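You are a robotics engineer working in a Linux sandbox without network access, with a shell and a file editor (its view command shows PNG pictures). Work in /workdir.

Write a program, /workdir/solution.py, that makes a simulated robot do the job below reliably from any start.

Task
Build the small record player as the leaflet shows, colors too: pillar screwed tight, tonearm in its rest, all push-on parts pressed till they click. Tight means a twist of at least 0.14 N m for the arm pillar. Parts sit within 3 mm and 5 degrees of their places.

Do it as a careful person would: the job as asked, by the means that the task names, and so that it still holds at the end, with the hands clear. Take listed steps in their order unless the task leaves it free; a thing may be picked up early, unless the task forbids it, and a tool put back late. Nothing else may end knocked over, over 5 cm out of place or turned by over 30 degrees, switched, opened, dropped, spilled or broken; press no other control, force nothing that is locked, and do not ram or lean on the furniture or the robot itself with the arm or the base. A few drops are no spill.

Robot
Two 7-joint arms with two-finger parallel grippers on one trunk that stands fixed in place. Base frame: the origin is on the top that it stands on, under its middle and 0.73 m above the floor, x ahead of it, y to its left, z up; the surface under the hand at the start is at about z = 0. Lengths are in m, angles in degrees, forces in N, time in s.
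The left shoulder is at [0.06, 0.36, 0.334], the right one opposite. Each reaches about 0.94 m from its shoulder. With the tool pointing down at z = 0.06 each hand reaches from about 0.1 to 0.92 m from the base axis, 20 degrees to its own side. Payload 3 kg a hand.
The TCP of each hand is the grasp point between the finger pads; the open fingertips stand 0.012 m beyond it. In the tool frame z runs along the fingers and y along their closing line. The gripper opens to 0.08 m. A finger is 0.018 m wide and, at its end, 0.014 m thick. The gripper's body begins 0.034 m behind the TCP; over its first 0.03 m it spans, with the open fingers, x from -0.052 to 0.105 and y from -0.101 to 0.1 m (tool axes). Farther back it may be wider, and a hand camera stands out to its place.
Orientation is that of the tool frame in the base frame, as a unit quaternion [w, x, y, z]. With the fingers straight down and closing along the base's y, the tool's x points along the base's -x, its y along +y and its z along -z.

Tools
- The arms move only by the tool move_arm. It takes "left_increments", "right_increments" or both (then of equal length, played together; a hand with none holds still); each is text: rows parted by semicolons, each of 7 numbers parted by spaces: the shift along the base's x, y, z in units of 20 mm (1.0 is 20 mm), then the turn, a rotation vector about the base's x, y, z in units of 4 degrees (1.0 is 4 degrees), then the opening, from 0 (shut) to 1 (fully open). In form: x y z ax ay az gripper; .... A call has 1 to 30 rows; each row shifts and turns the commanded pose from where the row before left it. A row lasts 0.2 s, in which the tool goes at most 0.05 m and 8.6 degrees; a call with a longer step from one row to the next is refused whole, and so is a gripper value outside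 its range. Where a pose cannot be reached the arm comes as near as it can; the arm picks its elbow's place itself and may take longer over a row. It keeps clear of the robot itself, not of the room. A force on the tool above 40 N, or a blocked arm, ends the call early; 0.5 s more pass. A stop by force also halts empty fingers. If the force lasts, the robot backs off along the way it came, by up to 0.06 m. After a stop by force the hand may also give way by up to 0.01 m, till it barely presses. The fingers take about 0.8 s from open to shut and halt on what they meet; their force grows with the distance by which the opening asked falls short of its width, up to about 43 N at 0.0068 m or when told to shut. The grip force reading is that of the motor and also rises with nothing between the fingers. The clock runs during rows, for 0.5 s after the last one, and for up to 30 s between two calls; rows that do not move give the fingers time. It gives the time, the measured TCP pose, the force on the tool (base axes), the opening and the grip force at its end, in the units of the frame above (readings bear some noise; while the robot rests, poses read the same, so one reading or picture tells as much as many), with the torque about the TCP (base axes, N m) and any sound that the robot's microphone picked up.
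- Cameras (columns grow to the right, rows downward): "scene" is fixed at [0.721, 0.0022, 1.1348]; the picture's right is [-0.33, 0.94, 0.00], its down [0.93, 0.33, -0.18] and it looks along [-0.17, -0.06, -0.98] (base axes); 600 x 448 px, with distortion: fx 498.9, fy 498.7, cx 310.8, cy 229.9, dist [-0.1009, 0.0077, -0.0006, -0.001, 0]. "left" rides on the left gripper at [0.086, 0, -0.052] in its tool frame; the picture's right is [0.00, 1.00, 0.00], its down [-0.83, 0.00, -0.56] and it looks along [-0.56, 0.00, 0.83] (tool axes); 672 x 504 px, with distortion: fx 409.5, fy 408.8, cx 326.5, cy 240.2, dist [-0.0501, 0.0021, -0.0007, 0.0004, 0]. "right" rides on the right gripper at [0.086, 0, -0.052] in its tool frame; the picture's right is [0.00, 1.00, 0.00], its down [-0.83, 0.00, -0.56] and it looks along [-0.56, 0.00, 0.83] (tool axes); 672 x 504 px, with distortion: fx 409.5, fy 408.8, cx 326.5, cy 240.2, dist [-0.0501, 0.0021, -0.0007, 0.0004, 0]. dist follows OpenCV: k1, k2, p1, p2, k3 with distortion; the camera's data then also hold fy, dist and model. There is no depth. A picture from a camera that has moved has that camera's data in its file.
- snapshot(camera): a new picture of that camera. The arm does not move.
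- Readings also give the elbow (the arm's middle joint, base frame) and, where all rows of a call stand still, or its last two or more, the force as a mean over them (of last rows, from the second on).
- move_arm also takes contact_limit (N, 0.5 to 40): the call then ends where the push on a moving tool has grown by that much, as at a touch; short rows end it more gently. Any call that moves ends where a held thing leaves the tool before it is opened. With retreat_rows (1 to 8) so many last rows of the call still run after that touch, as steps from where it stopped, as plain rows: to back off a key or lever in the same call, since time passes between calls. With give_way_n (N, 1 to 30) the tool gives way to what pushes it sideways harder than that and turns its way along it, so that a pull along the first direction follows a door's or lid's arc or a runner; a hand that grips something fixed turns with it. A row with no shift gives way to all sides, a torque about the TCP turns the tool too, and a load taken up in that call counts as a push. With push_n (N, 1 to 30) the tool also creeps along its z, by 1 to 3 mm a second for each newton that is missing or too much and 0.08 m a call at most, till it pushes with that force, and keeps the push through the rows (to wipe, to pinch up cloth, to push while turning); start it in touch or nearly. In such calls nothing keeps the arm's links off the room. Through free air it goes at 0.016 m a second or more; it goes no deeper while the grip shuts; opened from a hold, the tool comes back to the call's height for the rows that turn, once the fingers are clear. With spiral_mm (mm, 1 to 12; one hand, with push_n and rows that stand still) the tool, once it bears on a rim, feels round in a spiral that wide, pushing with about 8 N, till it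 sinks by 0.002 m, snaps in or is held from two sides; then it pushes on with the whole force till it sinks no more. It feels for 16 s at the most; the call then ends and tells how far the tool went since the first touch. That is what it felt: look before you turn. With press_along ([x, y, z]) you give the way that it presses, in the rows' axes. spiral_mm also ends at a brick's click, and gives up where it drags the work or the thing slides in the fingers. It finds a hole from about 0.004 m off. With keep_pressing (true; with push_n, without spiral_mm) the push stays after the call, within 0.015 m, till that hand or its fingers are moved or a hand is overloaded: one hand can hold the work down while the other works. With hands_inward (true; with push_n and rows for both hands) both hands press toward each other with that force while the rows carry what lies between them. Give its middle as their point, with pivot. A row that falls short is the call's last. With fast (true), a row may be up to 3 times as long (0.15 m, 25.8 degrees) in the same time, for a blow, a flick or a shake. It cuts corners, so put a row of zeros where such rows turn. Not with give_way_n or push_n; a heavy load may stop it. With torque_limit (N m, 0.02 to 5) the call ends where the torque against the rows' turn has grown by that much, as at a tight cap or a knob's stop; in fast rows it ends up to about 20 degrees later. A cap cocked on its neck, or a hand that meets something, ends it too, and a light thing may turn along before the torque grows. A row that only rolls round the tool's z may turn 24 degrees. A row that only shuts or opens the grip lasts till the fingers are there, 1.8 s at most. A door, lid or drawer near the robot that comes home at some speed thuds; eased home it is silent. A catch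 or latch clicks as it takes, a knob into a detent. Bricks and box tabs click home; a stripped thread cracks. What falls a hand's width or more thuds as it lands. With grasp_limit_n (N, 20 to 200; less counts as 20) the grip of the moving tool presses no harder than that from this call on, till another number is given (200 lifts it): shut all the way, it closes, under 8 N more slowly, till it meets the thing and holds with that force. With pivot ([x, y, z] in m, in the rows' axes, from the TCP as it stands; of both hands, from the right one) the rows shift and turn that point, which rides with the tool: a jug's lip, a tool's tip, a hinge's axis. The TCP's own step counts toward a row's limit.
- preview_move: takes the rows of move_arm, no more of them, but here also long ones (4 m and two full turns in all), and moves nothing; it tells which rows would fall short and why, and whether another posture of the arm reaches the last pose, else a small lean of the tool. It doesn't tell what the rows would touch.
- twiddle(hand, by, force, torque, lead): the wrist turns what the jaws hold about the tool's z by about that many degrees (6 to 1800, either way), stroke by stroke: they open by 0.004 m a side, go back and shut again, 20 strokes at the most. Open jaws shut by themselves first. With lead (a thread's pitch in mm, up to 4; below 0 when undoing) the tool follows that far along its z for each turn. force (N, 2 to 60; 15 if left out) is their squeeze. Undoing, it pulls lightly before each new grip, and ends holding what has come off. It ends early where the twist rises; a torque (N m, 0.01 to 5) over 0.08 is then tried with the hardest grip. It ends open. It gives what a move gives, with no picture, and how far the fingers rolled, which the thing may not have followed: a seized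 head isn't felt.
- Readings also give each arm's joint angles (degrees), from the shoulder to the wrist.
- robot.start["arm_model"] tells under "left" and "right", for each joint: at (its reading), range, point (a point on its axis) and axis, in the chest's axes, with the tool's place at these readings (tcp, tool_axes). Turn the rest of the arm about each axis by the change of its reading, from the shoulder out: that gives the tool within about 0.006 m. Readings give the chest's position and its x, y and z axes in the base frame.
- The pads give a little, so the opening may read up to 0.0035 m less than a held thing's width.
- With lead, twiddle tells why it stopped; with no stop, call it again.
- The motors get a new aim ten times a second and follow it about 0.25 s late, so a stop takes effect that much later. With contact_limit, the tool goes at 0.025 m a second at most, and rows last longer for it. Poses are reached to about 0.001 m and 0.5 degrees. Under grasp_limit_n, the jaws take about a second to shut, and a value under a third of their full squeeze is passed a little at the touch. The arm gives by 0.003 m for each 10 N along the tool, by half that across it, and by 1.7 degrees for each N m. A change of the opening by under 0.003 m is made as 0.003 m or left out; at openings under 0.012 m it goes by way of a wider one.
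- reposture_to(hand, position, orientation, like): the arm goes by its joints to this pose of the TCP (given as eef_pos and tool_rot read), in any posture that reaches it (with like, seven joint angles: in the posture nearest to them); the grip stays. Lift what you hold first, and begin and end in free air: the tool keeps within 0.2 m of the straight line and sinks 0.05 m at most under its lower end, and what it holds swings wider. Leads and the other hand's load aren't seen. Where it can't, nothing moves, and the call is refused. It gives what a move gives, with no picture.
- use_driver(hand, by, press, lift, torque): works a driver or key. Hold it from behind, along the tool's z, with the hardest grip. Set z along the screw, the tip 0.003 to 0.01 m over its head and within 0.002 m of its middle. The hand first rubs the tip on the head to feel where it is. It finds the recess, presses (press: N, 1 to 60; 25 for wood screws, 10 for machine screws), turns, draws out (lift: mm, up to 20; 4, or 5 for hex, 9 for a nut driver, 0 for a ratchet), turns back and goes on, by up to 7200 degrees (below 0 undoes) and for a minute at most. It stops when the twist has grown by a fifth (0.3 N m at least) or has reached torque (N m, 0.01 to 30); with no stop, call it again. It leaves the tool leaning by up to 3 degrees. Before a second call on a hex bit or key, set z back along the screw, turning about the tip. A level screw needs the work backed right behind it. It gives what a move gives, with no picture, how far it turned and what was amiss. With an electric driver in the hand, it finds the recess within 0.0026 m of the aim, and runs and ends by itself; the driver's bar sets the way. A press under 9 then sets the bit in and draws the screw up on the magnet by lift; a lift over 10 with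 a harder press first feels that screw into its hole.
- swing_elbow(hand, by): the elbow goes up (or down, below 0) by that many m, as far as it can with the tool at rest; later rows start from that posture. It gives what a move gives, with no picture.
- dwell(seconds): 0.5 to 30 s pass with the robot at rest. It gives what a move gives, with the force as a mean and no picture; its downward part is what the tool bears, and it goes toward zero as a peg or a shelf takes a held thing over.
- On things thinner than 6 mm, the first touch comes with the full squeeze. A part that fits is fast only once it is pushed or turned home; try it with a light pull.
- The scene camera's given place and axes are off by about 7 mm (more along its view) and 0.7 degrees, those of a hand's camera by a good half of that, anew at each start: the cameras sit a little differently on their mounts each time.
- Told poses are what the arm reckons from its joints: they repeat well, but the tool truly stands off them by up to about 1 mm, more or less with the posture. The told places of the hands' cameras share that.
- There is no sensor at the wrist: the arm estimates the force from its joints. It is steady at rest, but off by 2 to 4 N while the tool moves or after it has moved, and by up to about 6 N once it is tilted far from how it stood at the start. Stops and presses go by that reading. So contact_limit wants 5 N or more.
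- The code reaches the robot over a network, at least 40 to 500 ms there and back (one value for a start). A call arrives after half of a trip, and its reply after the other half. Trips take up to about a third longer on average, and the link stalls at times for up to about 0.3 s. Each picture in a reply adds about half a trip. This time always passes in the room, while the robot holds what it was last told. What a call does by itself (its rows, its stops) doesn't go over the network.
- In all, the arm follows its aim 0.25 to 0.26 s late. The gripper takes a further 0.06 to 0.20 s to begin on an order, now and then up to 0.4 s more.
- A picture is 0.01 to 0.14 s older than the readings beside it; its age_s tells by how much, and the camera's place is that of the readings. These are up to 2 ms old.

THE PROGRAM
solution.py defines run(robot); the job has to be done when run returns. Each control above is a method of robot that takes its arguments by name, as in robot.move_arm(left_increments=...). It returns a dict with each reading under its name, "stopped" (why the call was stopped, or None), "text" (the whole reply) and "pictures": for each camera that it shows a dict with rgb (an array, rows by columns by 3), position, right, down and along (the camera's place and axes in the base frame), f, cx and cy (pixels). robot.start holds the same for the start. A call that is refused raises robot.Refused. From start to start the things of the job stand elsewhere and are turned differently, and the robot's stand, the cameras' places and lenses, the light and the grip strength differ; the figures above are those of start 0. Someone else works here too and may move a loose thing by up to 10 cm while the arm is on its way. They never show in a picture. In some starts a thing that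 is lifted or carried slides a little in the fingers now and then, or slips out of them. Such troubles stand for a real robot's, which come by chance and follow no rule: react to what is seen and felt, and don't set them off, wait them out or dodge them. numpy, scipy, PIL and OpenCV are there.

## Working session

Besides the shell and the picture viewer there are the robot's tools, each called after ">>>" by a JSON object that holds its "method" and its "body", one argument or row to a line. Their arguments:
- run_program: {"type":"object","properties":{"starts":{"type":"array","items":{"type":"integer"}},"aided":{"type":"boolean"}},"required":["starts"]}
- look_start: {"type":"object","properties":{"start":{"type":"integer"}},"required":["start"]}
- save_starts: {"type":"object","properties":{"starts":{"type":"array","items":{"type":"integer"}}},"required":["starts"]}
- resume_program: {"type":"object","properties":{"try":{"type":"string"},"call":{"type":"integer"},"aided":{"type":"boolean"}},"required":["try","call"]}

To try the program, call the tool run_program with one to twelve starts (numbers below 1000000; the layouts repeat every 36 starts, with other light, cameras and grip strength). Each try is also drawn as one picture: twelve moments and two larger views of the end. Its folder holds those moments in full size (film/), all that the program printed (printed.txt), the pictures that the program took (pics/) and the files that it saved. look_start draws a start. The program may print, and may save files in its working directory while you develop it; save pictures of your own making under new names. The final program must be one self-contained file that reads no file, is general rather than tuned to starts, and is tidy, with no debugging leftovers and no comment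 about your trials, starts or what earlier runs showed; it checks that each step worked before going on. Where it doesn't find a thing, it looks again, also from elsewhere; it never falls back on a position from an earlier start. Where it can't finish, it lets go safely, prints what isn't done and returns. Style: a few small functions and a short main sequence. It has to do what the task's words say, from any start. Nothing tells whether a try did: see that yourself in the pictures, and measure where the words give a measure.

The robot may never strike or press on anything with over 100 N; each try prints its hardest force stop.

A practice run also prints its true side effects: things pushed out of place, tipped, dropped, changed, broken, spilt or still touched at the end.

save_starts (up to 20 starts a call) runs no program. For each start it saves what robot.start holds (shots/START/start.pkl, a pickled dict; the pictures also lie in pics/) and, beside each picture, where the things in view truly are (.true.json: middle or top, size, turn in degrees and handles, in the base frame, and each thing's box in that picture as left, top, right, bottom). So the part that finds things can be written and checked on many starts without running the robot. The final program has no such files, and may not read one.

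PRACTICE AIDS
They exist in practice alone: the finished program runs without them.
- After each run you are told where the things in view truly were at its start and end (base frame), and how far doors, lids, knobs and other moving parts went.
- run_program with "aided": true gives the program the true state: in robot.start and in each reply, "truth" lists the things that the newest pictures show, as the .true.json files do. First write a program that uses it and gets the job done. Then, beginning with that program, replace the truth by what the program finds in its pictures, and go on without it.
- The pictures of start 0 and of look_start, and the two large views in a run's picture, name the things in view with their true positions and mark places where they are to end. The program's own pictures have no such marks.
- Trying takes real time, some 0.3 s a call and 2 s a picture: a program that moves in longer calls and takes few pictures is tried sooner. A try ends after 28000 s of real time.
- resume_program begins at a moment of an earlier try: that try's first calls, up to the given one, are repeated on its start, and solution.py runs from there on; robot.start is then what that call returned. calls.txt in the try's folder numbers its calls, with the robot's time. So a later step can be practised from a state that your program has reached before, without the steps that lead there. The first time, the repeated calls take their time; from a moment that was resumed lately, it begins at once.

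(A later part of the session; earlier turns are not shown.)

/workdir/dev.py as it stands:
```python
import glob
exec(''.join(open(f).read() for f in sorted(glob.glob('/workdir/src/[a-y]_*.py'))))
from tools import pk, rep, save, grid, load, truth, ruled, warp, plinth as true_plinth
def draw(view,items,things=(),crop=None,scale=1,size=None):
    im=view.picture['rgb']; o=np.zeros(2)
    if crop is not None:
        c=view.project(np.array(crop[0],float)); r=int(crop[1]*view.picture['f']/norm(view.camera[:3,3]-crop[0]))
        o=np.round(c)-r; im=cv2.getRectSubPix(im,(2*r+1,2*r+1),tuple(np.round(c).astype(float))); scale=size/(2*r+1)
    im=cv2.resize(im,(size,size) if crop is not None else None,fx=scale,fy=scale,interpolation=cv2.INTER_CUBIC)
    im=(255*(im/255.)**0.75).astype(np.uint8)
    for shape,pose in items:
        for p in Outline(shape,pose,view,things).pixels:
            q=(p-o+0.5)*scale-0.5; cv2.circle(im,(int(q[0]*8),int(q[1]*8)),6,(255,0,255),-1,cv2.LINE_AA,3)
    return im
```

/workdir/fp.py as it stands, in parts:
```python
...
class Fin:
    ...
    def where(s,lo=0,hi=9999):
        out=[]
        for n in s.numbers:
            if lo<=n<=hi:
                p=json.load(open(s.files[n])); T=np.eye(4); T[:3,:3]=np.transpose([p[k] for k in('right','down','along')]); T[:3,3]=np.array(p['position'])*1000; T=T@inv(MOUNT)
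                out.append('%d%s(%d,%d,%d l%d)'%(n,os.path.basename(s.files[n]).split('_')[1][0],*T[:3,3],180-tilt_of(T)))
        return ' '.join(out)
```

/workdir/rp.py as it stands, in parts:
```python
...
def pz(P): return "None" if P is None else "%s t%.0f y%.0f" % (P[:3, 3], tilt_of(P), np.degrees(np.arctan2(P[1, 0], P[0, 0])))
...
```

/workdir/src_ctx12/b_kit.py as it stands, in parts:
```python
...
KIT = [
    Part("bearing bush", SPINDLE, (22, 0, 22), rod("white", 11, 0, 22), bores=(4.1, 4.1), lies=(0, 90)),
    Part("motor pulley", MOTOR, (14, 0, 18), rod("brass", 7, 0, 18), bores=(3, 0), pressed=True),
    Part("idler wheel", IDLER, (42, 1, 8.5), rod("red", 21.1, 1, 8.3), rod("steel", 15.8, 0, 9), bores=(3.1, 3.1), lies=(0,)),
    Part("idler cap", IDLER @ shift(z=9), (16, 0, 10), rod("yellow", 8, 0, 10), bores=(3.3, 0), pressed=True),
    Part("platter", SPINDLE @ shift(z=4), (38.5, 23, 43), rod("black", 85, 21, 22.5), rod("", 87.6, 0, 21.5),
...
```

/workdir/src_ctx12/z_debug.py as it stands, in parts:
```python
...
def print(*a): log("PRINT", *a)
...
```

>>> {"method": "run_program", "body": {
  "starts": [352,353,354,355,356,357,358,359,360,361]
}}

```text
start 352: the program ran to its end; ended at 1350 s after 694 calls; force stops 0; side effects: none; picture: runs/038_start352/film.png
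truly, at the start (base frame, m): idler wheel middle [0.582, -0.168, 0.014], turned 72.0 degrees; bearing bush middle [0.646, -0.346, 0.02], turned -140.0 degrees; player platter middle [0.412, -0.278, 0.031], turned 98.0 degrees; record weight middle [0.692, -0.239, 0.018], turned 116.0 degrees; kit tonearm middle [0.45, 0.278, 0.02], turned 76.0 degrees; counterweight middle [0.651, 0.499, 0.007], turned 107.0 degrees; speaker unit middle [0.69, 0.394, 0.022], turned 12.0 degrees; motor pulley middle [0.692, -0.348, 0.016], turned 37.0 degrees; idler cap middle [0.599, -0.285, 0.014], turned 40.0 degrees; arm pillar middle [0.659, 0.046, 0.023], turned -96.0 degrees; arm rest middle [0.479, 0.37, 0.017], turned 59.0 degrees; pivot cap middle [0.634, 0.314, 0.016], turned 149.0 degrees; speaker grille middle [0.47, 0.453, 0.018], turned 97.0 degrees; ribbed knob middle [0.651, 0.223, 0.019], turned 2.0 degrees; ribbed knob middle [0.678, 0.27, 0.019], turned -116.0 degrees; player plinth middle [0.516, 0.05, 0.058], turned 90.0 degrees
truly, at the end (base frame, m): player platter middle [0.516, -0.022, 0.07], turned 98.0 degrees; record weight middle [0.516, -0.022, 0.101], turned 119.0 degrees; kit tonearm middle [0.504, 0.106, 0.085], turned 90.0 degrees; counterweight middle [0.429, 0.106, 0.088], turned 147.0 degrees; arm pillar middle [0.461, 0.106, 0.073], turned -38.0 degrees; arm rest middle [0.536, 0.106, 0.061], turned -90.0 degrees; pivot cap middle [0.461, 0.106, 0.098], turned 78.0 degrees; speaker grille middle [0.476, 0.175, 0.054], turned 41.0 degrees; ribbed knob middle [0.571, 0.147, 0.055], turned 74.0 degrees; ribbed knob middle [0.571, 0.193, 0.055], turned -113.0 degrees; red shorts middle [0.346, 0.629, 0.034], its own corners (two of the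 hem, then the upper outer ends) [[0.392, 0.619, 0.001], [0.383, 0.748, 0.001], [0.279, 0.747, 0.005], [0.253, 0.599, 0.002]], the middle of its top edge [0.326, 0.705, 0.001], 18% lying open; address label middle [0.41, -0.46, 0.077], turned 90.0 degrees; carton leaflet middle [0.191, -0.78, 0.135], turned 90.0 degrees; label feeder middle [0.384, -0.46, 0.04], turned 90.0 degrees; small brown carton back top flap middle [0.451, -0.69, 0.013], turned to 0.0 degrees (shut 90.0, open 0.0); small brown carton right top flap middle [0.455, -0.66, 0.006], turned to -0.0 degrees (shut 90.0, open 0.0)
truly, parts that move: small brown carton back top flap turns from 90 (shut) to 0 (open) degrees: 0 at the start, 0 to 0 on the way, 0 at the end; small brown carton right top flap turns from 90 (shut) to 0 (open) degrees: -0 at the start, -0 to -0 on the way, -0 at the end

start 353: the program ran to its end; ended at 1412 s after 746 calls; force stops 0; side effects: none; picture: runs/038_start353/film.png
truly, at the start (base frame, m): idler wheel middle [0.574, -0.16, 0.014], turned -71.0 degrees; bearing bush middle [0.714, 0.03, 0.02], turned -31.0 degrees; player platter middle [0.439, -0.247, 0.031], turned 90.0 degrees; record weight middle [0.577, -0.234, 0.018], turned -11.0 degrees; kit tonearm middle [0.421, 0.294, 0.02], turned -90.0 degrees; counterweight middle [0.572, 0.512, 0.007], turned -74.0 degrees; speaker unit middle [0.673, 0.535, 0.013], turned -173.0 degrees; motor pulley middle [0.697, -0.065, 0.016], turned -84.0 degrees; idler cap middle [0.715, -0.357, 0.009], turned -8.0 degrees; arm pillar middle [0.651, 0.092, 0.023], turned 136.0 degrees; arm rest middle [0.331, 0.359, 0.012], turned 82.0 degrees; pivot cap middle [0.676, 0.184, 0.016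], turned 114.0 degrees; speaker grille middle [0.491, 0.429, 0.018], turned 103.0 degrees; ribbed knob middle [0.561, 0.281, 0.019], turned 178.0 degrees; ribbed knob middle [0.366, 0.165, 0.019], turned 48.0 degrees; player plinth middle [0.516, 0.05, 0.058], turned 90.0 degrees
truly, at the end (base frame, m): player platter middle [0.515, -0.022, 0.07], turned 95.0 degrees; record weight middle [0.516, -0.022, 0.101], turned -11.0 degrees; kit tonearm middle [0.503, 0.106, 0.085], turned 90.0 degrees; counterweight middle [0.428, 0.105, 0.088], turned -66.0 degrees; arm pillar middle [0.461, 0.106, 0.073], turned 66.0 degrees; arm rest middle [0.536, 0.106, 0.061], turned -90.0 degrees; pivot cap middle [0.461, 0.106, 0.098], turned 109.0 degrees; speaker grille middle [0.476, 0.175, 0.054], turned 100.0 degrees; ribbed knob middle [0.571, 0.147, 0.055], turned 174.0 degrees; ribbed knob middle [0.571, 0.193, 0.055], turned 104.0 degrees; red shorts middle [0.346, 0.629, 0.034], its own corners (two of the hem, then the upper outer ends) [[0.392, 0.619, 0.001], [0.383, 0.748, 0.001], [0.279, 0.747, 0.005], [0.253, 0.599, 0.002]], the middle of its top edge [0.326, 0.705, 0.001], 18% lying open; address label middle [0.41, -0.46, 0.077], turned 90.0 degrees; carton leaflet middle [0.191, -0.78, 0.135], turned 90.0 degrees; label feeder middle [0.384, -0.46, 0.04], turned 90.0 degrees; small brown carton back top flap middle [0.451, -0.69, 0.013], turned to 0.0 degrees (shut 90.0, open 0.0); small brown carton back wall middle [0.54, -0.69, 0.013], turned to 178.0 degrees (shut 90.0, open 0.0)
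truly, parts that move: small brown carton back top flap turns from 90 (shut) to 0 (open) degrees: 0 at the start, 0 to 0 on the way, 0 at the end; small brown carton back wall turns from 90 (shut) to 0 (open) degrees: 178 at the start, 178 to 178 on the way, 178 at the end

start 354: the program ran to its end; ended at 1339 s after 715 calls; force stops 0; side effects: none; picture: runs/038_start354/film.png
truly, at the start (base frame, m): idler wheel middle [0.613, -0.383, 0.014], turned 157.0 degrees; bearing bush middle [0.672, -0.033, 0.02], turned -72.0 degrees; player platter middle [0.439, -0.297, 0.031], turned 90.0 degrees; record weight middle [0.656, -0.285, 0.018], turned -80.0 degrees; kit tonearm middle [0.447, 0.222, 0.02], turned 90.0 degrees; counterweight middle [0.474, 0.314, 0.016], turned -133.0 degrees; speaker unit middle [0.583, 0.397, 0.022], turned -170.0 degrees; motor pulley middle [0.66, -0.139, 0.016], turned -123.0 degrees; idler cap middle [0.711, -0.19, 0.014], turned -67.0 degrees; arm pillar middle [0.414, 0.274, 0.023], turned -27.0 degrees; arm rest middle [0.642, 0.421, 0.009], turned 7.0 degrees; pivot cap middle [0.662, 0.11, 0.016], turned -131.0 degrees; speaker grille middle [0.505, 0.373, 0.018], turned 91.0 degrees; ribbed knob middle [0.577, 0.211, 0.019], turned -136.0 degrees; ribbed knob middle [0.375, 0.164, 0.019], turned -127.0 degrees; player plinth middle [0.516, 0.0, 0.058], turned 90.0 degrees
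truly, at the end (base frame, m): player platter middle [0.516, -0.072, 0.07], turned 92.0 degrees; record weight middle [0.516, -0.072, 0.101], turned -81.0 degrees; kit tonearm middle [0.504, 0.056, 0.085], turned 89.0 degrees; counterweight middle [0.428, 0.057, 0.088], turned -148.0 degrees; arm pillar middle [0.461, 0.056, 0.073], turned 35.0 degrees; arm rest middle [0.536, 0.056, 0.061], turned 90.0 degrees; pivot cap middle [0.461, 0.056, 0.099], turned -136.0 degrees; speaker grille middle [0.476, 0.125, 0.054], turned 89.0 degrees; ribbed knob middle [0.571, 0.097, 0.055], turned -136.0 degrees; ribbed knob middle [0.571, 0.143, 0.055], turned -172.0 degrees; address label middle [0.41, -0.51, 0.077], turned 90.0 degrees; red shorts middle [0.346, 0.579, 0.034], its own corners (two of the hem, then the upper outer ends) [[0.392, 0.569, 0.001], [0.383, 0.698, 0.001], [0.279, 0.697, 0.005], [0.253, 0.549, 0.002]], the middle of its top edge [0.326, 0.655, 0.001], 18% lying open; label feeder middle [0.384, -0.51, 0.04], turned 90.0 degrees; carton leaflet middle [0.191, -0.83, 0.135], turned 90.0 degrees; small brown carton right top flap middle [0.455, -0.71, 0.006], turned to -0.0 degrees (shut 90.0, open 0.0); small brown carton back top flap middle [0.451, -0.74, 0.013], turned to 0.0 degrees (shut 90.0, open 0.0)
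truly, parts that move: small brown carton right top flap turns from 90 (shut) to 0 (open) degrees: -0 at the start, -0 to -0 on the way, -0 at the end; small brown carton back top flap turns from 90 (shut) to 0 (open) degrees: 0 at the start, 0 to 0 on the way, 0 at the end

start 355: the program ran to its end; ended at 1644 s after 862 calls; force stops 0; side effects: none; picture: runs/038_start355/film.png
truly, at the start (base frame, m): idler wheel middle [0.728, -0.223, 0.014], turned -57.0 degrees; bearing bush middle [0.42, -0.225, 0.02], turned 49.0 degrees; player platter middle [0.489, -0.447, 0.031], turned 90.0 degrees; record weight middle [0.648, -0.383, 0.018], turned -99.0 degrees; kit tonearm middle [0.459, 0.091, 0.02], turned -86.0 degrees; counterweight middle [0.747, 0.207, 0.016], turned 81.0 degrees; speaker unit middle [0.559, 0.259, 0.019], turned -112.0 degrees; motor pulley middle [0.685, -0.301, 0.016], turned 169.0 degrees; idler cap middle [0.718, -0.456, 0.014], turned -55.0 degrees; arm pillar middle [0.757, 0.165, 0.023], turned 161.0 degrees; arm rest middle [0.429, 0.218, 0.017], turned 43.0 degrees; pivot cap middle [0.744, -0.005, 0.016], turned -30.0 degrees; speaker grille middle [0.653, 0.304, 0.009], turned 160.0 degrees; ribbed knob middle [0.58, 0.066, 0.019], turned -119.0 degrees; ribbed knob middle [0.723, -0.133, 0.019], turned -173.0 degrees; player plinth middle [0.566, -0.15, 0.058], turned 90.0 degrees
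truly, at the end (base frame, m): player platter middle [0.566, -0.222, 0.07], turned 89.0 degrees; record weight middle [0.566, -0.222, 0.101], turned -106.0 degrees; kit tonearm middle [0.553, -0.094, 0.085], turned 91.0 degrees; counterweight middle [0.478, -0.095, 0.088], turned 82.0 degrees; arm pillar middle [0.51, -0.094, 0.073], turned 64.0 degrees; arm rest middle [0.585, -0.094, 0.061], turned 90.0 degrees; pivot cap middle [0.51, -0.094, 0.098], turned -33.0 degrees; speaker grille middle [0.525, -0.025, 0.054], turned 164.0 degrees; ribbed knob middle [0.62, -0.053, 0.055], turned -98.0 degrees; ribbed knob middle [0.62, -0.007, 0.055], turned -129.0 degrees; address label middle [0.46, -0.66, 0.077], turned 90.0 degrees; label feeder middle [0.434, -0.66, 0.04], turned 90.0 degrees; red shorts middle [0.396, 0.429, 0.034], its own corners (two of the hem, then the upper outer ends) [[0.442, 0.419, 0.001], [0.433, 0.548, 0.001], [0.329, 0.547, 0.005], [0.303, 0.399, 0.002]], the middle of its top edge [0.376, 0.505, 0.001], 18% lying open; toy fish middle [0.603, -0.615, 0.013], turned 175.0 degrees; treat box middle [0.602, -0.705, 0.018], turned 93.0 degrees
Trying again: the right arm did not get where it was sent: stopped in row 3 (right hand): the held thing left the tool; the commanded pose is now the measured one

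start 356: the program ran to its end; ended at 1304 s after 682 calls; force stops 0; side effects: none; picture: runs/038_start356/film.png
truly, at the start (base frame, m): idler wheel middle [0.661, -0.353, 0.014], turned -45.0 degrees; bearing bush middle [0.638, -0.425, 0.02], turned -155.0 degrees; player platter middle [0.439, -0.397, 0.031], turned 90.0 degrees; record weight middle [0.656, -0.26, 0.018], turned 102.0 degrees; kit tonearm middle [0.711, -0.023, 0.02], turned -5.0 degrees; counterweight middle [0.606, 0.248, 0.016], turned -139.0 degrees; speaker unit middle [0.442, 0.24, 0.022], turned -97.0 degrees; motor pulley middle [0.553, -0.346, 0.016], turned 177.0 degrees; idler cap middle [0.579, -0.43, 0.014], turned 17.0 degrees; arm pillar middle [0.548, 0.186, 0.023], turned 94.0 degrees; arm rest middle [0.394, 0.32, 0.009], turned -40.0 degrees; pivot cap middle [0.358, 0.183, 0.016], turned 125.0 degrees; speaker grille middle [0.545, 0.342, 0.009], turned 163.0 degrees; ribbed knob middle [0.597, 0.105, 0.019], turned -99.0 degrees; ribbed knob middle [0.426, 0.186, 0.019], turned -93.0 degrees; player plinth middle [0.516, -0.1, 0.058], turned 90.0 degrees
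truly, at the end (base frame, m): player platter middle [0.516, -0.172, 0.07], turned 96.0 degrees; record weight middle [0.516, -0.172, 0.101], turned 95.0 degrees; kit tonearm middle [0.503, -0.044, 0.085], turned 90.0 degrees; counterweight middle [0.428, -0.044, 0.088], turned -134.0 degrees; arm pillar middle [0.461, -0.044, 0.073], turned 8.0 degrees; arm rest middle [0.536, -0.044, 0.061], turned -90.0 degrees; pivot cap middle [0.461, -0.044, 0.098], turned 92.0 degrees; speaker grille middle [0.476, 0.025, 0.054], turned 162.0 degrees; ribbed knob middle [0.571, -0.003, 0.055], turned -111.0 degrees; ribbed knob middle [0.571, 0.043, 0.055], turned -109.0 degrees; address label middle [0.41, -0.61, 0.077], turned 90.0 degrees; label feeder middle [0.384, -0.61, 0.04], turned 90.0 degrees; red shorts middle [0.346, 0.479, 0.034], its own corners (two of the hem, then the upper outer ends) [[0.392, 0.469, 0.001], [0.383, 0.598, 0.001], [0.279, 0.597, 0.005], [0.253, 0.449, 0.002]], the middle of its top edge [0.326, 0.555, 0.001], 18% lying open; treat box middle [0.552, -0.655, 0.018], turned 93.0 degrees; toy fish middle [0.553, -0.565, 0.013], turned 175.0 degrees; small brown carton right top flap middle [0.455, -0.81, 0.006], turned to -0.0 degrees (shut 90.0, open 0.0)
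truly, parts that move: small brown carton right top flap turns from 90 (shut) to 0 (open) degrees: -0 at the start, -0 to -0 on the way, -0 at the end
Trying again: the bearing bush is not where it was

start 357: the program ran to its end; ended at 1474 s after 755 calls; force stops 0; side effects: none; picture: runs/038_start357/film.png
truly, at the start (base frame, m): idler wheel middle [0.69, -0.356, 0.014], turned 179.0 degrees; bearing bush middle [0.689, -0.26, 0.02], turned -158.0 degrees; player platter middle [0.489, -0.347, 0.031], turned 90.0 degrees; record weight middle [0.749, -0.399, 0.018], turned 178.0 degrees; kit tonearm middle [0.418, 0.099, 0.02], turned -10.0 degrees; counterweight middle [0.452, 0.385, 0.007], turned -163.0 degrees; speaker unit middle [0.73, 0.347, 0.022], turned -170.0 degrees; motor pulley middle [0.607, -0.423, 0.016], turned -91.0 degrees; idler cap middle [0.669, -0.441, 0.014], turned -33.0 degrees; arm pillar middle [0.716, -0.068, 0.023], turned 116.0 degrees; arm rest middle [0.526, 0.374, 0.009], turned 37.0 degrees; pivot cap middle [0.755, 0.26, 0.016], turned 17.0 degrees; speaker grille middle [0.606, 0.369, 0.014], turned -123.0 degrees; ribbed knob middle [0.611, 0.177, 0.019], turned -35.0 degrees; ribbed knob middle [0.746, 0.124, 0.019], turned 42.0 degrees; player plinth middle [0.566, -0.05, 0.058], turned 90.0 degrees
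truly, at the end (base frame, m): player platter middle [0.566, -0.122, 0.07], turned 86.0 degrees; record weight middle [0.566, -0.123, 0.101], turned -177.0 degrees; kit tonearm middle [0.554, 0.006, 0.085], turned 91.0 degrees; counterweight middle [0.479, 0.005, 0.088], turned 138.0 degrees; arm pillar middle [0.51, 0.006, 0.073], turned 103.0 degrees; arm rest middle [0.585, 0.006, 0.061], turned 90.0 degrees; pivot cap middle [0.51, 0.006, 0.098], turned 20.0 degrees; speaker grille middle [0.525, 0.075, 0.054], turned -101.0 degrees; ribbed knob middle [0.62, 0.047, 0.055], turned -42.0 degrees; ribbed knob middle [0.62, 0.093, 0.055], turned 38.0 degrees; address label middle [0.46, -0.56, 0.077], turned 90.0 degrees; label feeder middle [0.434, -0.56, 0.04], turned 90.0 degrees; red shorts middle [0.396, 0.529, 0.033], its own corners (two of the hem, then the upper outer ends) [[0.442, 0.519, 0.001], [0.433, 0.648, 0.001], [0.329, 0.647, 0.005], [0.303, 0.499, 0.002]], the middle of its top edge [0.376, 0.605, 0.001], 18% lying open; carton leaflet middle [0.241, -0.88, 0.135], turned 90.0 degrees; small brown carton right top flap middle [0.505, -0.76, 0.006], turned to -0.0 degrees (shut 90.0, open 0.0); small brown carton back top flap middle [0.501, -0.79, 0.013], turned to 0.0 degrees (shut 90.0, open 0.0)
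truly, parts that move: small brown carton right top flap turns from 90 (shut) to 0 (open) degrees: -0 at the start, -0 to -0 on the way, -0 at the end; small brown carton back top flap turns from 90 (shut) to 0 (open) degrees: 0 at the start, 0 to 0 on the way, 0 at the end
Trying again: the hand met something on its way to the arm rest
Trying again: the hand met something on its way to the arm rest

start 358: the program ran to its end; ended at 1406 s after 785 calls; force stops 0; side effects: none; picture: runs/038_start358/film.png
truly, at the start (base frame, m): idler wheel middle [0.657, -0.263, 0.014], turned 165.0 degrees; bearing bush middle [0.593, -0.23, 0.02], turned -90.0 degrees; player platter middle [0.369, -0.433, 0.031], turned 92.0 degrees; record weight middle [0.583, -0.503, 0.018], turned 83.0 degrees; kit tonearm middle [0.397, 0.122, 0.02], turned 90.0 degrees; counterweight middle [0.559, 0.269, 0.016], turned -108.0 degrees; speaker unit middle [0.454, 0.277, 0.022], turned 106.0 degrees; motor pulley middle [0.655, -0.414, 0.016], turned 164.0 degrees; idler cap middle [0.526, -0.424, 0.014], turned -4.0 degrees; arm pillar middle [0.628, -0.062, 0.023], turned 174.0 degrees; arm rest middle [0.3, 0.242, 0.017], turned -84.0 degrees; pivot cap middle [0.639, 0.003, 0.016], turned -39.0 degrees; speaker grille middle [0.571, 0.357, 0.009], turned 117.0 degrees; ribbed knob middle [0.541, 0.12, 0.019], turned 90.0 degrees; ribbed knob middle [0.651, 0.26, 0.019], turned -82.0 degrees; player plinth middle [0.466, -0.1, 0.058], turned 90.0 degrees
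truly, at the end (base frame, m): player platter middle [0.466, -0.173, 0.07], turned 91.0 degrees; record weight middle [0.466, -0.172, 0.101], turned 81.0 degrees; kit tonearm middle [0.453, -0.044, 0.085], turned 90.0 degrees; counterweight middle [0.378, -0.045, 0.088], turned -109.0 degrees; arm pillar middle [0.411, -0.044, 0.073], turned -10.0 degrees; arm rest middle [0.486, -0.044, 0.061], turned -89.0 degrees; pivot cap middle [0.411, -0.044, 0.098], turned -46.0 degrees; speaker grille middle [0.426, 0.025, 0.054], turned 116.0 degrees; ribbed knob middle [0.521, -0.003, 0.055], turned 104.0 degrees; ribbed knob middle [0.521, 0.043, 0.055], turned -79.0 degrees; address label middle [0.36, -0.61, 0.077], turned 90.0 degrees; label feeder middle [0.334, -0.61, 0.04], turned 90.0 degrees; red shorts middle [0.296, 0.479, 0.034], its own corners (two of the hem, then the upper outer ends) [[0.342, 0.469, 0.001], [0.333, 0.598, 0.001], [0.229, 0.597, 0.005], [0.203, 0.449, 0.002]], the middle of its top edge [0.276, 0.555, 0.001], 18% lying open; treat box middle [0.502, -0.655, 0.018], turned 93.0 degrees; toy fish middle [0.503, -0.565, 0.013], turned 175.0 degrees; small brown carton right top flap middle [0.405, -0.81, 0.006], turned to -0.0 degrees (shut 90.0, open 0.0)
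truly, parts that move: small brown carton right top flap turns from 90 (shut) to 0 (open) degrees: -0 at the start, -0 to -0 on the way, -0 at the end

start 359: the program ran to its end; ended at 1683 s after 777 calls; force stops 0; side effects: none; picture: runs/038_start359/film.png
truly, at the start (base frame, m): idler wheel middle [0.592, -0.351, 0.014], turned -7.0 degrees; bearing bush middle [0.701, 0.062, 0.02], turned 36.0 degrees; player platter middle [0.439, -0.297, 0.031], turned 90.0 degrees; record weight middle [0.657, -0.02, 0.018], turned 12.0 degrees; kit tonearm middle [0.447, 0.222, 0.02], turned 90.0 degrees; counterweight middle [0.638, 0.324, 0.016], turned -142.0 degrees; speaker unit middle [0.474, 0.37, 0.022], turned 61.0 degrees; motor pulley middle [0.595, -0.411, 0.008], turned 139.0 degrees; idler cap middle [0.655, -0.16, 0.014], turned -44.0 degrees; arm pillar middle [0.507, 0.272, 0.023], turned 70.0 degrees; arm rest middle [0.555, 0.428, 0.008], turned -114.0 degrees; pivot cap middle [0.705, 0.128, 0.016], turned -177.0 degrees; speaker grille middle [0.382, 0.39, 0.018], turned -48.0 degrees; ribbed knob middle [0.607, 0.207, 0.019], turned -93.0 degrees; ribbed knob middle [0.582, 0.249, 0.019], turned -9.0 degrees; player plinth middle [0.516, 0.0, 0.058], turned 90.0 degrees
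truly, at the end (base frame, m): player platter middle [0.516, -0.072, 0.07], turned 92.0 degrees; record weight middle [0.516, -0.072, 0.101], turned 8.0 degrees; kit tonearm middle [0.504, 0.056, 0.085], turned 90.0 degrees; counterweight middle [0.428, 0.056, 0.088], turned -146.0 degrees; arm pillar middle [0.461, 0.056, 0.073], turned -39.0 degrees; arm rest middle [0.536, 0.056, 0.061], turned -91.0 degrees; pivot cap middle [0.461, 0.056, 0.098], turned 179.0 degrees; speaker grille middle [0.476, 0.125, 0.054], turned -54.0 degrees; ribbed knob middle [0.571, 0.097, 0.055], turned -103.0 degrees; ribbed knob middle [0.571, 0.143, 0.055], turned -8.0 degrees; address label middle [0.41, -0.51, 0.077], turned 90.0 degrees; red shorts middle [0.346, 0.579, 0.034], its own corners (two of the hem, then the upper outer ends) [[0.392, 0.569, 0.001], [0.383, 0.698, 0.001], [0.279, 0.697, 0.005], [0.253, 0.549, 0.002]], the middle of its top edge [0.326, 0.655, 0.001], 18% lying open; label feeder middle [0.384, -0.51, 0.04], turned 90.0 degrees; carton leaflet middle [0.191, -0.83, 0.135], turned 90.0 degrees; small brown carton right top flap middle [0.455, -0.71, 0.006], turned to -0.0 degrees (shut 90.0, open 0.0); small brown carton back top flap middle [0.451, -0.74, 0.013], turned to 0.0 degrees (shut 90.0, open 0.0)
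truly, parts that move: small brown carton right top flap turns from 90 (shut) to 0 (open) degrees: -0 at the start, -0 to -0 on the way, -0 at the end; small brown carton back top flap turns from 90 (shut) to 0 (open) degrees: 0 at the start, 0 to 0 on the way, 0 at the end

start 360: the program ran to its end; ended at 1904 s after 846 calls; force stops 0; side effects: none; picture: runs/038_start360/film.png
truly, at the start (base frame, m): idler wheel middle [0.608, -0.34, 0.014], turned 90.0 degrees; bearing bush middle [0.609, -0.425, 0.02], turned 50.0 degrees; player platter middle [0.389, -0.347, 0.031], turned 90.0 degrees; record weight middle [0.652, -0.255, 0.018], turned -91.0 degrees; kit tonearm middle [0.397, 0.172, 0.02], turned 90.0 degrees; counterweight middle [0.635, 0.34, 0.016], turned -65.0 degrees; motor pulley middle [0.646, -0.398, 0.016], turned -144.0 degrees; idler cap middle [0.402, -0.461, 0.006], turned 35.0 degrees; arm pillar middle [0.613, 0.011, 0.023], turned 57.0 degrees; arm rest middle [0.489, 0.37, 0.008], turned 68.0 degrees; pivot cap middle [0.547, 0.237, 0.016], turned -33.0 degrees; speaker grille middle [0.576, 0.366, 0.015], turned -99.0 degrees; ribbed knob middle [0.591, 0.177, 0.019], turned 77.0 degrees; ribbed knob middle [0.356, 0.231, 0.019], turned 133.0 degrees; player plinth middle [0.466, -0.05, 0.058], turned 90.0 degrees; brown project board middle [0.481, -0.05, 0.012], turned 90.0 degrees
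truly, at the end (base frame, m): player platter middle [0.466, -0.122, 0.07], turned 85.0 degrees; record weight middle [0.466, -0.122, 0.101], turned -86.0 degrees; kit tonearm middle [0.453, 0.007, 0.085], turned 91.0 degrees; counterweight middle [0.378, 0.005, 0.088], turned -70.0 degrees; arm pillar middle [0.41, 0.006, 0.073], turned -11.0 degrees; arm rest middle [0.485, 0.007, 0.061], turned -90.0 degrees; pivot cap middle [0.41, 0.006, 0.098], turned -34.0 degrees; speaker grille middle [0.425, 0.075, 0.054], turned -113.0 degrees; ribbed knob middle [0.52, 0.048, 0.055], turned 75.0 degrees; ribbed knob middle [0.52, 0.094, 0.055], turned 133.0 degrees; address label middle [0.36, -0.56, 0.077], turned 90.0 degrees; label feeder middle [0.334, -0.56, 0.04], turned 90.0 degrees; red shorts middle [0.296, 0.529, 0.034], its own corners (two of the hem, then the upper outer ends) [[0.342, 0.519, 0.001], [0.333, 0.648, 0.001], [0.229, 0.647, 0.005], [0.203, 0.499, 0.002]], the middle of its top edge [0.276, 0.605, 0.001], 18% lying open; treat box middle [0.502, -0.605, 0.018], turned 93.0 degrees; small brown carton right top flap middle [0.405, -0.76, 0.006], turned to -0.0 degrees (shut 90.0, open 0.0); small brown carton back top flap middle [0.401, -0.79, 0.013], turned to 0.0 degrees (shut 90.0, open 0.0)
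truly, parts that move: small brown carton right top flap turns from 90 (shut) to 0 (open) degrees: -0 at the start, -0 to -0 on the way, -0 at the end; small brown carton back top flap turns from 90 (shut) to 0 (open) degrees: 0 at the start, 0 to 0 on the way, 0 at the end
Trying again: the left arm did not get where it was sent: stopped (left hand): the held thing left the tool; the commanded pose is now the measured one

start 361: the program ran to its end; ended at 2814 s after 1214 calls; force stops 0; side effects: rp rest on the floor; kitten leaflet was pushed out of place; picture: runs/038_start361/film.png
truly, at the start (base frame, m): idler wheel middle [0.526, -0.315, 0.014], turned 10.0 degrees; bearing bush middle [0.36, -0.149, 0.02], turned 79.0 degrees; player platter middle [0.354, -0.441, 0.029], turned -7.0 degrees; record weight middle [0.511, -0.419, 0.018], turned -92.0 degrees; kit tonearm middle [0.411, 0.159, 0.02], turned 100.0 degrees; speaker unit middle [0.619, 0.218, 0.022], turned 80.0 degrees; motor pulley middle [0.658, -0.512, 0.01], turned -82.0 degrees; idler cap middle [0.652, -0.064, 0.014], turned -21.0 degrees; arm pillar middle [0.385, -0.071, 0.023], turned 113.0 degrees; pivot cap middle [0.372, 0.057, 0.016], turned 44.0 degrees; ribbed knob middle [0.589, 0.106, 0.019], turned 169.0 degrees; ribbed knob middle [0.677, 0.12, 0.019], turned 24.0 degrees; player plinth middle [0.516, -0.1, 0.058], turned 90.0 degrees; brown project board middle [0.531, -0.1, 0.012], turned 90.0 degrees; toy fish middle [0.553, -0.565, 0.013], turned 175.0 degrees; address label middle [0.41, -0.61, 0.077], turned 90.0 degrees
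truly, at the end (base frame, m): player platter middle [0.516, -0.172, 0.07], turned 2.0 degrees; record weight middle [0.515, -0.172, 0.101], turned -98.0 degrees; kit tonearm middle [0.411, 0.159, 0.02], turned 100.0 degrees; counterweight middle [0.49, 0.241, 0.016], turned 90.0 degrees; speaker unit middle [0.619, 0.218, 0.022], turned 79.0 degrees; arm pillar middle [0.384, -0.071, 0.023], turned 113.0 degrees; pivot cap middle [0.372, 0.057, 0.016], turned 44.0 degrees; speaker grille middle [0.494, 0.34, 0.009], turned 32.0 degrees; ribbed knob middle [0.589, 0.106, 0.019], turned 169.0 degrees; ribbed knob middle [0.677, 0.12, 0.019], turned 24.0 degrees; label feeder middle [0.384, -0.61, 0.04], turned 90.0 degrees; address label middle [0.41, -0.61, 0.077], turned 90.0 degrees; small brown carton right top flap middle [0.455, -0.81, 0.006], turned to -0.0 degrees (shut 90.0, open 0.0); small brown carton back top flap middle [0.451, -0.84, 0.013], turned to 0.0 degrees (shut 90.0, open 0.0); carton leaflet middle [0.205, -0.987, 0.135], turned 88.0 degrees; treat box middle [0.552, -0.655, 0.018], turned 93.0 degrees
truly, parts that move: small brown carton right top flap turns from 90 (shut) to 0 (open) degrees: -0 at the start, -0 to -0 on the way, -0 at the end; small brown carton back top flap turns from 90 (shut) to 0 (open) degrees: 0 at the start, 0 to 0 on the way, 0 at the end
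Trying again: the motor pulley is not where it was
Trying again: the motor pulley is not where it was
Trying again: the arm rest is not where it was
Trying again: the arm rest is not to be seen
Trying again: the arm rest is not where it was
Trying again: the arm rest is not to be seen
Trying again: the arm rest is not where it was
Trying again: the arm rest is not where it was
Trying again: the arm rest is not to be seen
Trying again: the arm rest is not to be seen
Trying again: the arm rest is not to be seen
Trying again: the arm rest is not where it was
Trying again: the arm rest is not to be seen
Trying again: the arm rest is not where it was
Trying again: the arm rest is not where it was
Trying again: the arm rest is not to be seen
Trying again: the arm rest is not to be seen
Trying again: the arm rest is not where it was
Trying again: the arm rest is not where it was
Trying again: the arm rest is not where it was
Stopped: the arm rest could not be built in
Not done: arm rest, arm pillar, tonearm, counterweight, pivot cap, speaker, orange knob, white knob, grille
```

```bash
cd /workdir; ls runs/038_start361 runs/038_start361/film; ls runs/038_start361/pics | wc -l; head -c 1500 runs/038_start361/calls.txt; cat rp.py fp.py
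```

```text
runs/038_start361:
calls.txt
film
film.png
pics
printed.txt
solution.py

runs/038_start361/film:
00_0s.png
01_53s.png
02_142s.png
03_232s.png
04_400s.png
05_617s.png
06_966s.png
07_1196s.png
08_1505s.png
09_1854s.png
10_2338s.png
11_2814s.png
988
1 2.0 s reposture_to
2 4.0 s reposture_to
3 4.3 s snapshot
4 4.6 s snapshot
5 8.8 s reposture_to
6 11.5 s reposture_to
7 11.6 s snapshot
8 14.7 s reposture_to
9 14.8 s snapshot
10 17.9 s reposture_to
11 18.1 s snapshot
12 21.2 s reposture_to
13 21.3 s snapshot
14 24.1 s reposture_to
15 24.3 s snapshot
16 28.1 s reposture_to
17 28.2 s snapshot
18 31.3 s reposture_to
19 31.5 s snapshot
20 34.6 s reposture_to
21 34.7 s snapshot
22 38.9 s reposture_to
23 41.5 s reposture_to
24 43.9 s reposture_to
25 44.1 s snapshot
26 47.6 s reposture_to
27 47.7 s snapshot
28 50.4 s reposture_to
29 50.5 s snapshot
30 53.2 s reposture_to
31 53.4 s snapshot
32 60.3 s reposture_to
33 60.4 s snapshot
34 63.5 s reposture_to
35 63.7 s snapshot
36 66.8 s reposture_to
37 66.9 s snapshot
38 70.0 s reposture_to
39 70.2 s snapshot
40 104.2 s reposture_to
41 106.7 s reposture_to
42 109.1 s reposture_to
43 109.3 s snapshot
44 112.4 s reposture_to
45 112.5 s snapshot
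46 115.6 s reposture_to
47 115.8 s snapshot
48 118.8 s reposture_to
49 119.0 s snapshot
50 122.0 s move_arm
51 123.3 s reposture_to
52 124.4 s move_arm
53 124.5 s snapshot
54 127.5 s move_arm
55 128.7 s move_arm
56 128.9 s snapshot
57 130.5 s move_arm
58 132.0 s reposture_to
59 133.1 s move_arm
60 133.2 s snapshot
61 134.4 s move_arm
62 140.7 s move_arm
63 142.0 s move_arm
64 143.5 s move_arm
65 144.8 s move_arm
66 145.8 s reposture_to
67 146.0 s snapshot
68 149.1 s reposture_to
69 149.2 s snapshot
70 152.3 s reposture_to
71 152.4 s snapshot
72 15"""replay helpers for runs with the debug layer"""
from dev import *
import pickle,glob,sys,time
np.set_printoptions(suppress=True,precision=2,linewidth=190)
K={p.name:p for p in KIT}; SH=dict(PLINTH=PLINTH,BOARD=BOARD,JIG=JIG,LEAFLET=LEAFLET)
class Rob:
    Refused=RuntimeError
class Run:
    def __init__(s,name):
        s.dir=glob.glob('/workdir/runs/%s*'%name)[0]; s.start=int(s.dir.split('start')[-1])
        r=Rob(); r.start=load(s.start%36); s.b=Bench(r); s.at(0)
    def at(s,call):
        fs=sorted(glob.glob(s.dir+'/s[0-9]*.pkl')); f=([f for f in fs if int(f.split('/')[-1][1:5])<=call] or fs[:1])[-1]
        d=pickle.load(open(f,'rb')); b=s.b; b.poses={SH[k]:v for k,v in d['poses'].items()}; b.clutter=d['clutter'].astype(np.float32)
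        for p in KIT: p.pose,p.built=d['parts'][p.name]
        for a in b.arms: a.lens.error,a.lens.cast=d['lens'][a.name]
        for a,e in zip(b.arms,getattr(s,'fix',())): a.lens.error=e.copy()
        s.d=d; return b
    def recal(s):
        b=s.at(58); far=s.views(*[n for n in s.numbers() if n<=58]); P=b.poses[PLINTH]
        for w in ((3,2,1.5,1),(1.5,1)): P=refine(PLINTH,P,far,(),(10,10,.3,.01,.01,2),w,[a.lens for a in b.arms])
        s.fix=[a.lens.error.copy() for a in b.arms]
    def view(s,n):
        p=pickle.load(open(s.dir+'/v%04d.pkl'%n,'rb')); p['rgb']=cv2.imdecode(p['rgb'],1)
        v=View(p,s.b.arms[p['hand']=='right'].lens,p['opening']); v.truth=p['truth']; v.number=n; return v
    def views(s,*ns): return [s.view(n) for n in ns]
    def numbers(s): return [int(f[-8:-4]) for f in sorted(glob.glob(s.dir+'/v[0-9]*.pkl'))]
def pz(P): return "None" if P is None else "%s t%.0f y%.0f" % (P[:3, 3], tilt_of(P), np.degrees(np.arctan2(P[1, 0], P[0, 0])))
def hmap(b,p,c,R=170,s=3,but=True):
    H=np.maximum(relief(b.things(p if but else None)),b.clutter); i,j=cells(np.array(c)); n=R//2
    H=np.pad(H,n)[i:i+2*n,j:j+2*n]; im=cv2.applyColorMap(np.clip(H*2.3,0,255).astype(np.uint8),cv2.COLORMAP_TURBO)[...,::-1]
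    im=cv2.resize(im,None,fx=s,fy=s,interpolation=cv2.INTER_NEAREST); cv2.circle(im,(n*s,n*s),4,(255,255,255),1)
    for a in range(10,2*n,15):
        for d in range(10,2*n,15): cv2.putText(im,'%d'%H[a,d],(d*s-8,a*s+4),0,.35,(255,255,255),1)
    return im
def ortho(V,c,z,things=(),R=170,s=3):
    n=R//2; g=np.dstack(np.meshgrid(*[np.arange(2*n*s)*2/s-R]*2,indexing='ij'))+c[:2]; P=np.insert(g,2,z,axis=2)
    return [sample(v.picture['rgb'],v.project(P)) for v in V]
"""replay of runs without the debug layer, from their pics folder"""
from rp import *
import json,os
class Fin:
    def __init__(s,name):
        s.dir=glob.glob('/workdir/runs/%s*'%name)[0]; s.start=int(s.dir.split('start')[-1])
        r=Rob(); r.start=load(s.start%36); b=s.b=Bench(r)
        s.files={int(os.path.basename(f).split('_')[0]):f for f in glob.glob(s.dir+'/pics/*.json') if 'scene' not in f and '/000_' not in f}
        s.numbers=sorted(s.files); f='/workdir/tmp/fin_%s.pkl'%name
        for p in KIT: p.pose,p.built,p.sought=None,False,[]
        if not os.path.exists(f):
            V=s.views(*s.numbers[:18]); b.overview=lambda *a:V[:2]; b.tours=lambda c:V[2:]; b.first_survey(); del b.overview,b.tours
            pickle.dump(([b.poses[k] for k in SH.values()],[(p.pose,p.fit) for p in KIT],b.clutter,[(a.lens.error,a.lens.cast) for a in b.arms]),open(f,'wb'))
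        P,Q,b.clutter,L=pickle.load(open(f,'rb')); b.poses={k:dict(zip(SH.values(),P))[k] for k in (PLINTH,LEAFLET,BOARD,JIG)}
        for p,q in zip(KIT,Q): p.pose,p.fit=q
        for a,l in zip(b.arms,L): a.lens.error,a.lens.cast=l
    def built(s,name):
        for p in KIT[:KIT.index(K[name])]: p.built,p.pose=True,s.b.poses[PLINTH]@p.seat
    def view(s,n,opening=80):
        f=s.files[n]; p=json.load(open(f)); p['rgb']=cv2.imread(f[:-4]+'png')[...,::-1].copy()
        v=View(p,s.b.arms['right' in os.path.basename(f)].lens,opening); v.number=n; return v
    def views(s,*ns): return [s.view(n) for n in ns]
    def where(s,lo=0,hi=9999):
        out=[]
        for n in s.numbers:
            if lo<=n<=hi:
                p=json.load(open(s.files[n])); T=np.eye(4); T[:3,:3]=np.transpose([p[k] for k in('right','down','along')]); T[:3,3]=np.array(p['position'])*1000; T=T@inv(MOUNT)
                out.append('%d%s(%d,%d,%d l%d)'%(n,os.path.basename(s.files[n]).split('_')[1][0],*T[:3,3],180-tilt_of(T)))
        return ' '.join(out)
```

View /workdir/runs/038_start361/film.png

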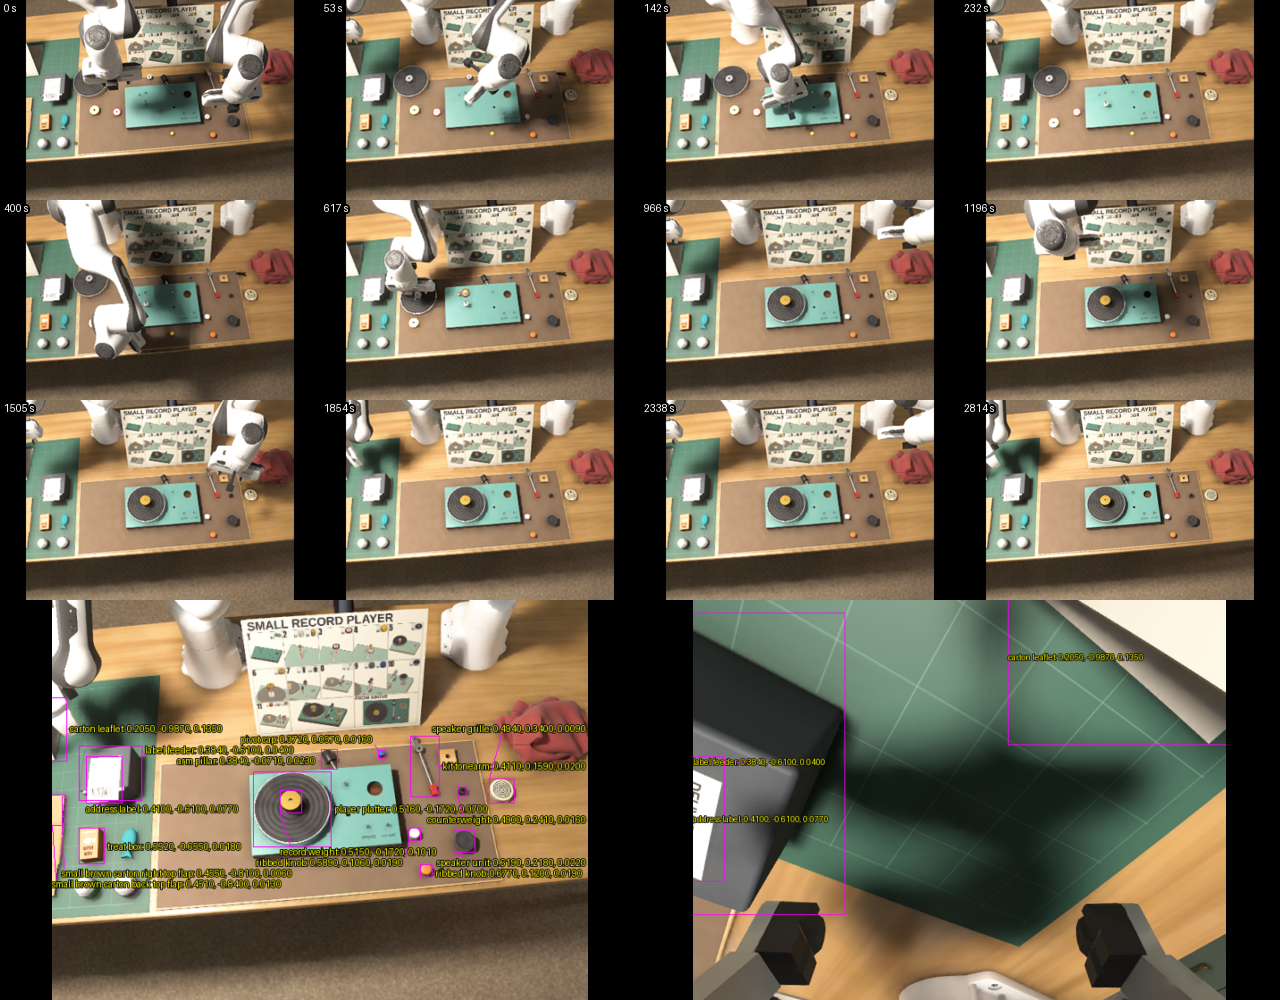

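```bash
cd /workdir; export OMP_NUM_THREADS=1 OPENBLAS_NUM_THREADS=1; awk '$2>660 && $2<900' runs/038_start361/calls.txt | awk '{printf "%s:%s:%s ", $1,$2,substr($4,1,4)}'; echo; python - <<'E'
from fp import *
F=Fin('038_start361')
print(F.where(280,420))
for p in KIT: print(p.name,pz(p.pose),round(p.fit,2))
for k,v in SH.items(): print(k,pz(F.b.poses[v]))
E
```

```text
349:662.0:repo 350:662.2:snap 351:665.5:repo 352:667.9:move 353:668.1:snap 354:671.2:repo 355:671.3:snap 356:674.4:repo 357:674.5:snap 358:677.6:repo 359:677.7:snap 360:679.8:move 361:683.5:repo 362:684.6:move 363:684.7:snap 364:687.7:move 365:689.5:move 366:689.7:snap 367:691.3:move 368:693.8:repo 369:695.6:move 370:695.8:snap 371:697.0:move 372:700.0:move 373:701.3:move 374:702.8:move 375:703.9:move 376:706.7:repo 377:706.9:snap 378:710.0:repo 379:710.1:snap 380:713.2:repo 381:713.3:snap 382:716.4:repo 383:716.6:snap 384:719.9:repo 385:722.3:repo 386:726.5:repo 387:727.7:move 388:727.9:snap 389:728.9:move 390:731.8:repo 391:733.3:move 392:733.4:snap 393:736.5:repo 394:736.7:snap 395:737.7:move 396:740.6:repo 397:742.3:move 398:742.4:snap 399:756.0:move 400:757.0:repo 401:758.3:move 402:758.4:snap 403:762.2:move 404:763.4:move 405:763.6:snap 406:765.2:move 407:767.6:repo 408:768.9:move 409:769.0:snap 410:770.2:move 411:772.2:move 412:773.5:move 413:775.0:move 414:777.1:repo 415:779.3:repo 416:781.8:repo 417:784.3:repo 418:784.5:snap 419:787.5:repo 420:787.7:snap 421:790.8:repo 422:790.9:snap 423:794.0:repo 424:794.2:snap 425:801.2:repo 426:803.6:repo 427:804.8:move 428:807.6:repo 429:809.8:repo 430:811.5:move 431:811.7:snap 432:814.7:move 433:815.9:move 434:816.1:snap 435:817.5:move 436:823.5:repo 437:825.0:move 438:825.1:snap 439:826.3:move 440:828.5:move 441:829.6:move 442:830.9:move 443:839.3:move 444:840.5:move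 445:841.9:move 446:843.3:move 447:848.8:repo 448:850.1:move 449:850.2:snap 450:853.3:repo 451:853.5:snap 452:856.5:repo 453:856.7:snap 454:859.8:repo 455:859.9:snap 456:866.4:repo 457:868.9:repo 458:869.0:snap 459:869.3:snap 460:872.0:repo 461:874.7:repo 462:874.8:snap 463:877.9:repo 464:878.1:snap 465:881.2:repo 466:881.3:snap 467:884.4:repo 468:884.6:snap 469:886.5:repo 470:886.7:snap 471:889.8:repo 472:889.9:snap 473:893.0:repo 474:893.2:snap 475:896.3:repo 476:896.4:snap 
280r(454,-170,87 l0) 288r(454,-171,98 l0) 290r(454,-170,138 l0) 293r(454,-171,98 l0) 295r(454,-170,138 l0) 297r(652,-63,83 l0) 299r(652,-63,84 l0) 301r(652,-62,83 l0) 304r(652,-62,83 l0) 308r(652,-63,58 l0) 311r(652,-62,24 l0) 315r(455,-171,87 l0) 324r(454,-170,108 l0) 326r(454,-171,148 l0) 329r(454,-171,108 l0) 331r(454,-170,147 l0) 333r(355,-439,95 l12) 335r(358,-440,115 l12) 338r(354,-439,96 l11) 340r(359,-440,115 l12) 345r(353,-439,84 l26) 348r(353,-440,47 l26) 352r(446,-399,62 l29) 359r(447,-399,97 l0) 362r(446,-399,97 l0) 364r(446,-399,97 l0) 366r(447,-399,97 l0) 370r(447,-400,82 l0) 373r(446,-399,47 l0) 377r(515,-171,113 l0) 385r(517,-170,137 l0) 387r(516,-170,137 l0) 389r(516,-170,137 l0) 391r(516,-170,137 l0) 394r(574,-421,70 l0) 396r(574,-420,70 l0) 398r(574,-420,70 l0) 400r(574,-421,70 l0) 405r(573,-420,57 l0) 408r(575,-420,21 l0) 412r(516,-170,133 l0) 419r(517,-170,155 l0)
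bearing bush [ 361.08 -148.57    8.44] t0 y1 1.27
motor pulley [ 657.59 -508.29   18.99] t174 y-180 0.98
idler wheel [ 526.6  -314.84    9.07] t0 y0 1.32
idler cap [652.45 -63.73   8.93] t0 y3 1.4
platter [ 356.48 -439.56    6.7 ] t3 y6 1.49
record weight [ 511.49 -418.4     7.45] t0 y1 1.52
arm rest [375.05 288.45  20.64] t108 y-85 0.81
arm pillar [360.38 -83.19  21.08] t90 y25 1.19
tonearm [369.83 151.2    8.48] t0 y10 1.3
counterweight [490.87 240.88   8.75] t0 y-3 1.38
pivot cap [373.09  57.01   7.47] t0 y-4 1.36
speaker [619.86 217.86   8.29] t0 y0 1.45
orange knob [677.44 120.03   8.9 ] t0 y3 1.46
white knob [589.37 105.79   8.81] t0 y-2 1.24
grille [495.31 339.96  -0.93] t0 y-1 1.37
PLINTH [516.71 -99.95  44.56] t0 y-0
BOARD [516.71 -99.95  44.56] t0 y-0
JIG [396.82 220.1   22.37] t0 y-0
LEAFLET [292.92 -41.84  -0.  ] t0 y-0
```

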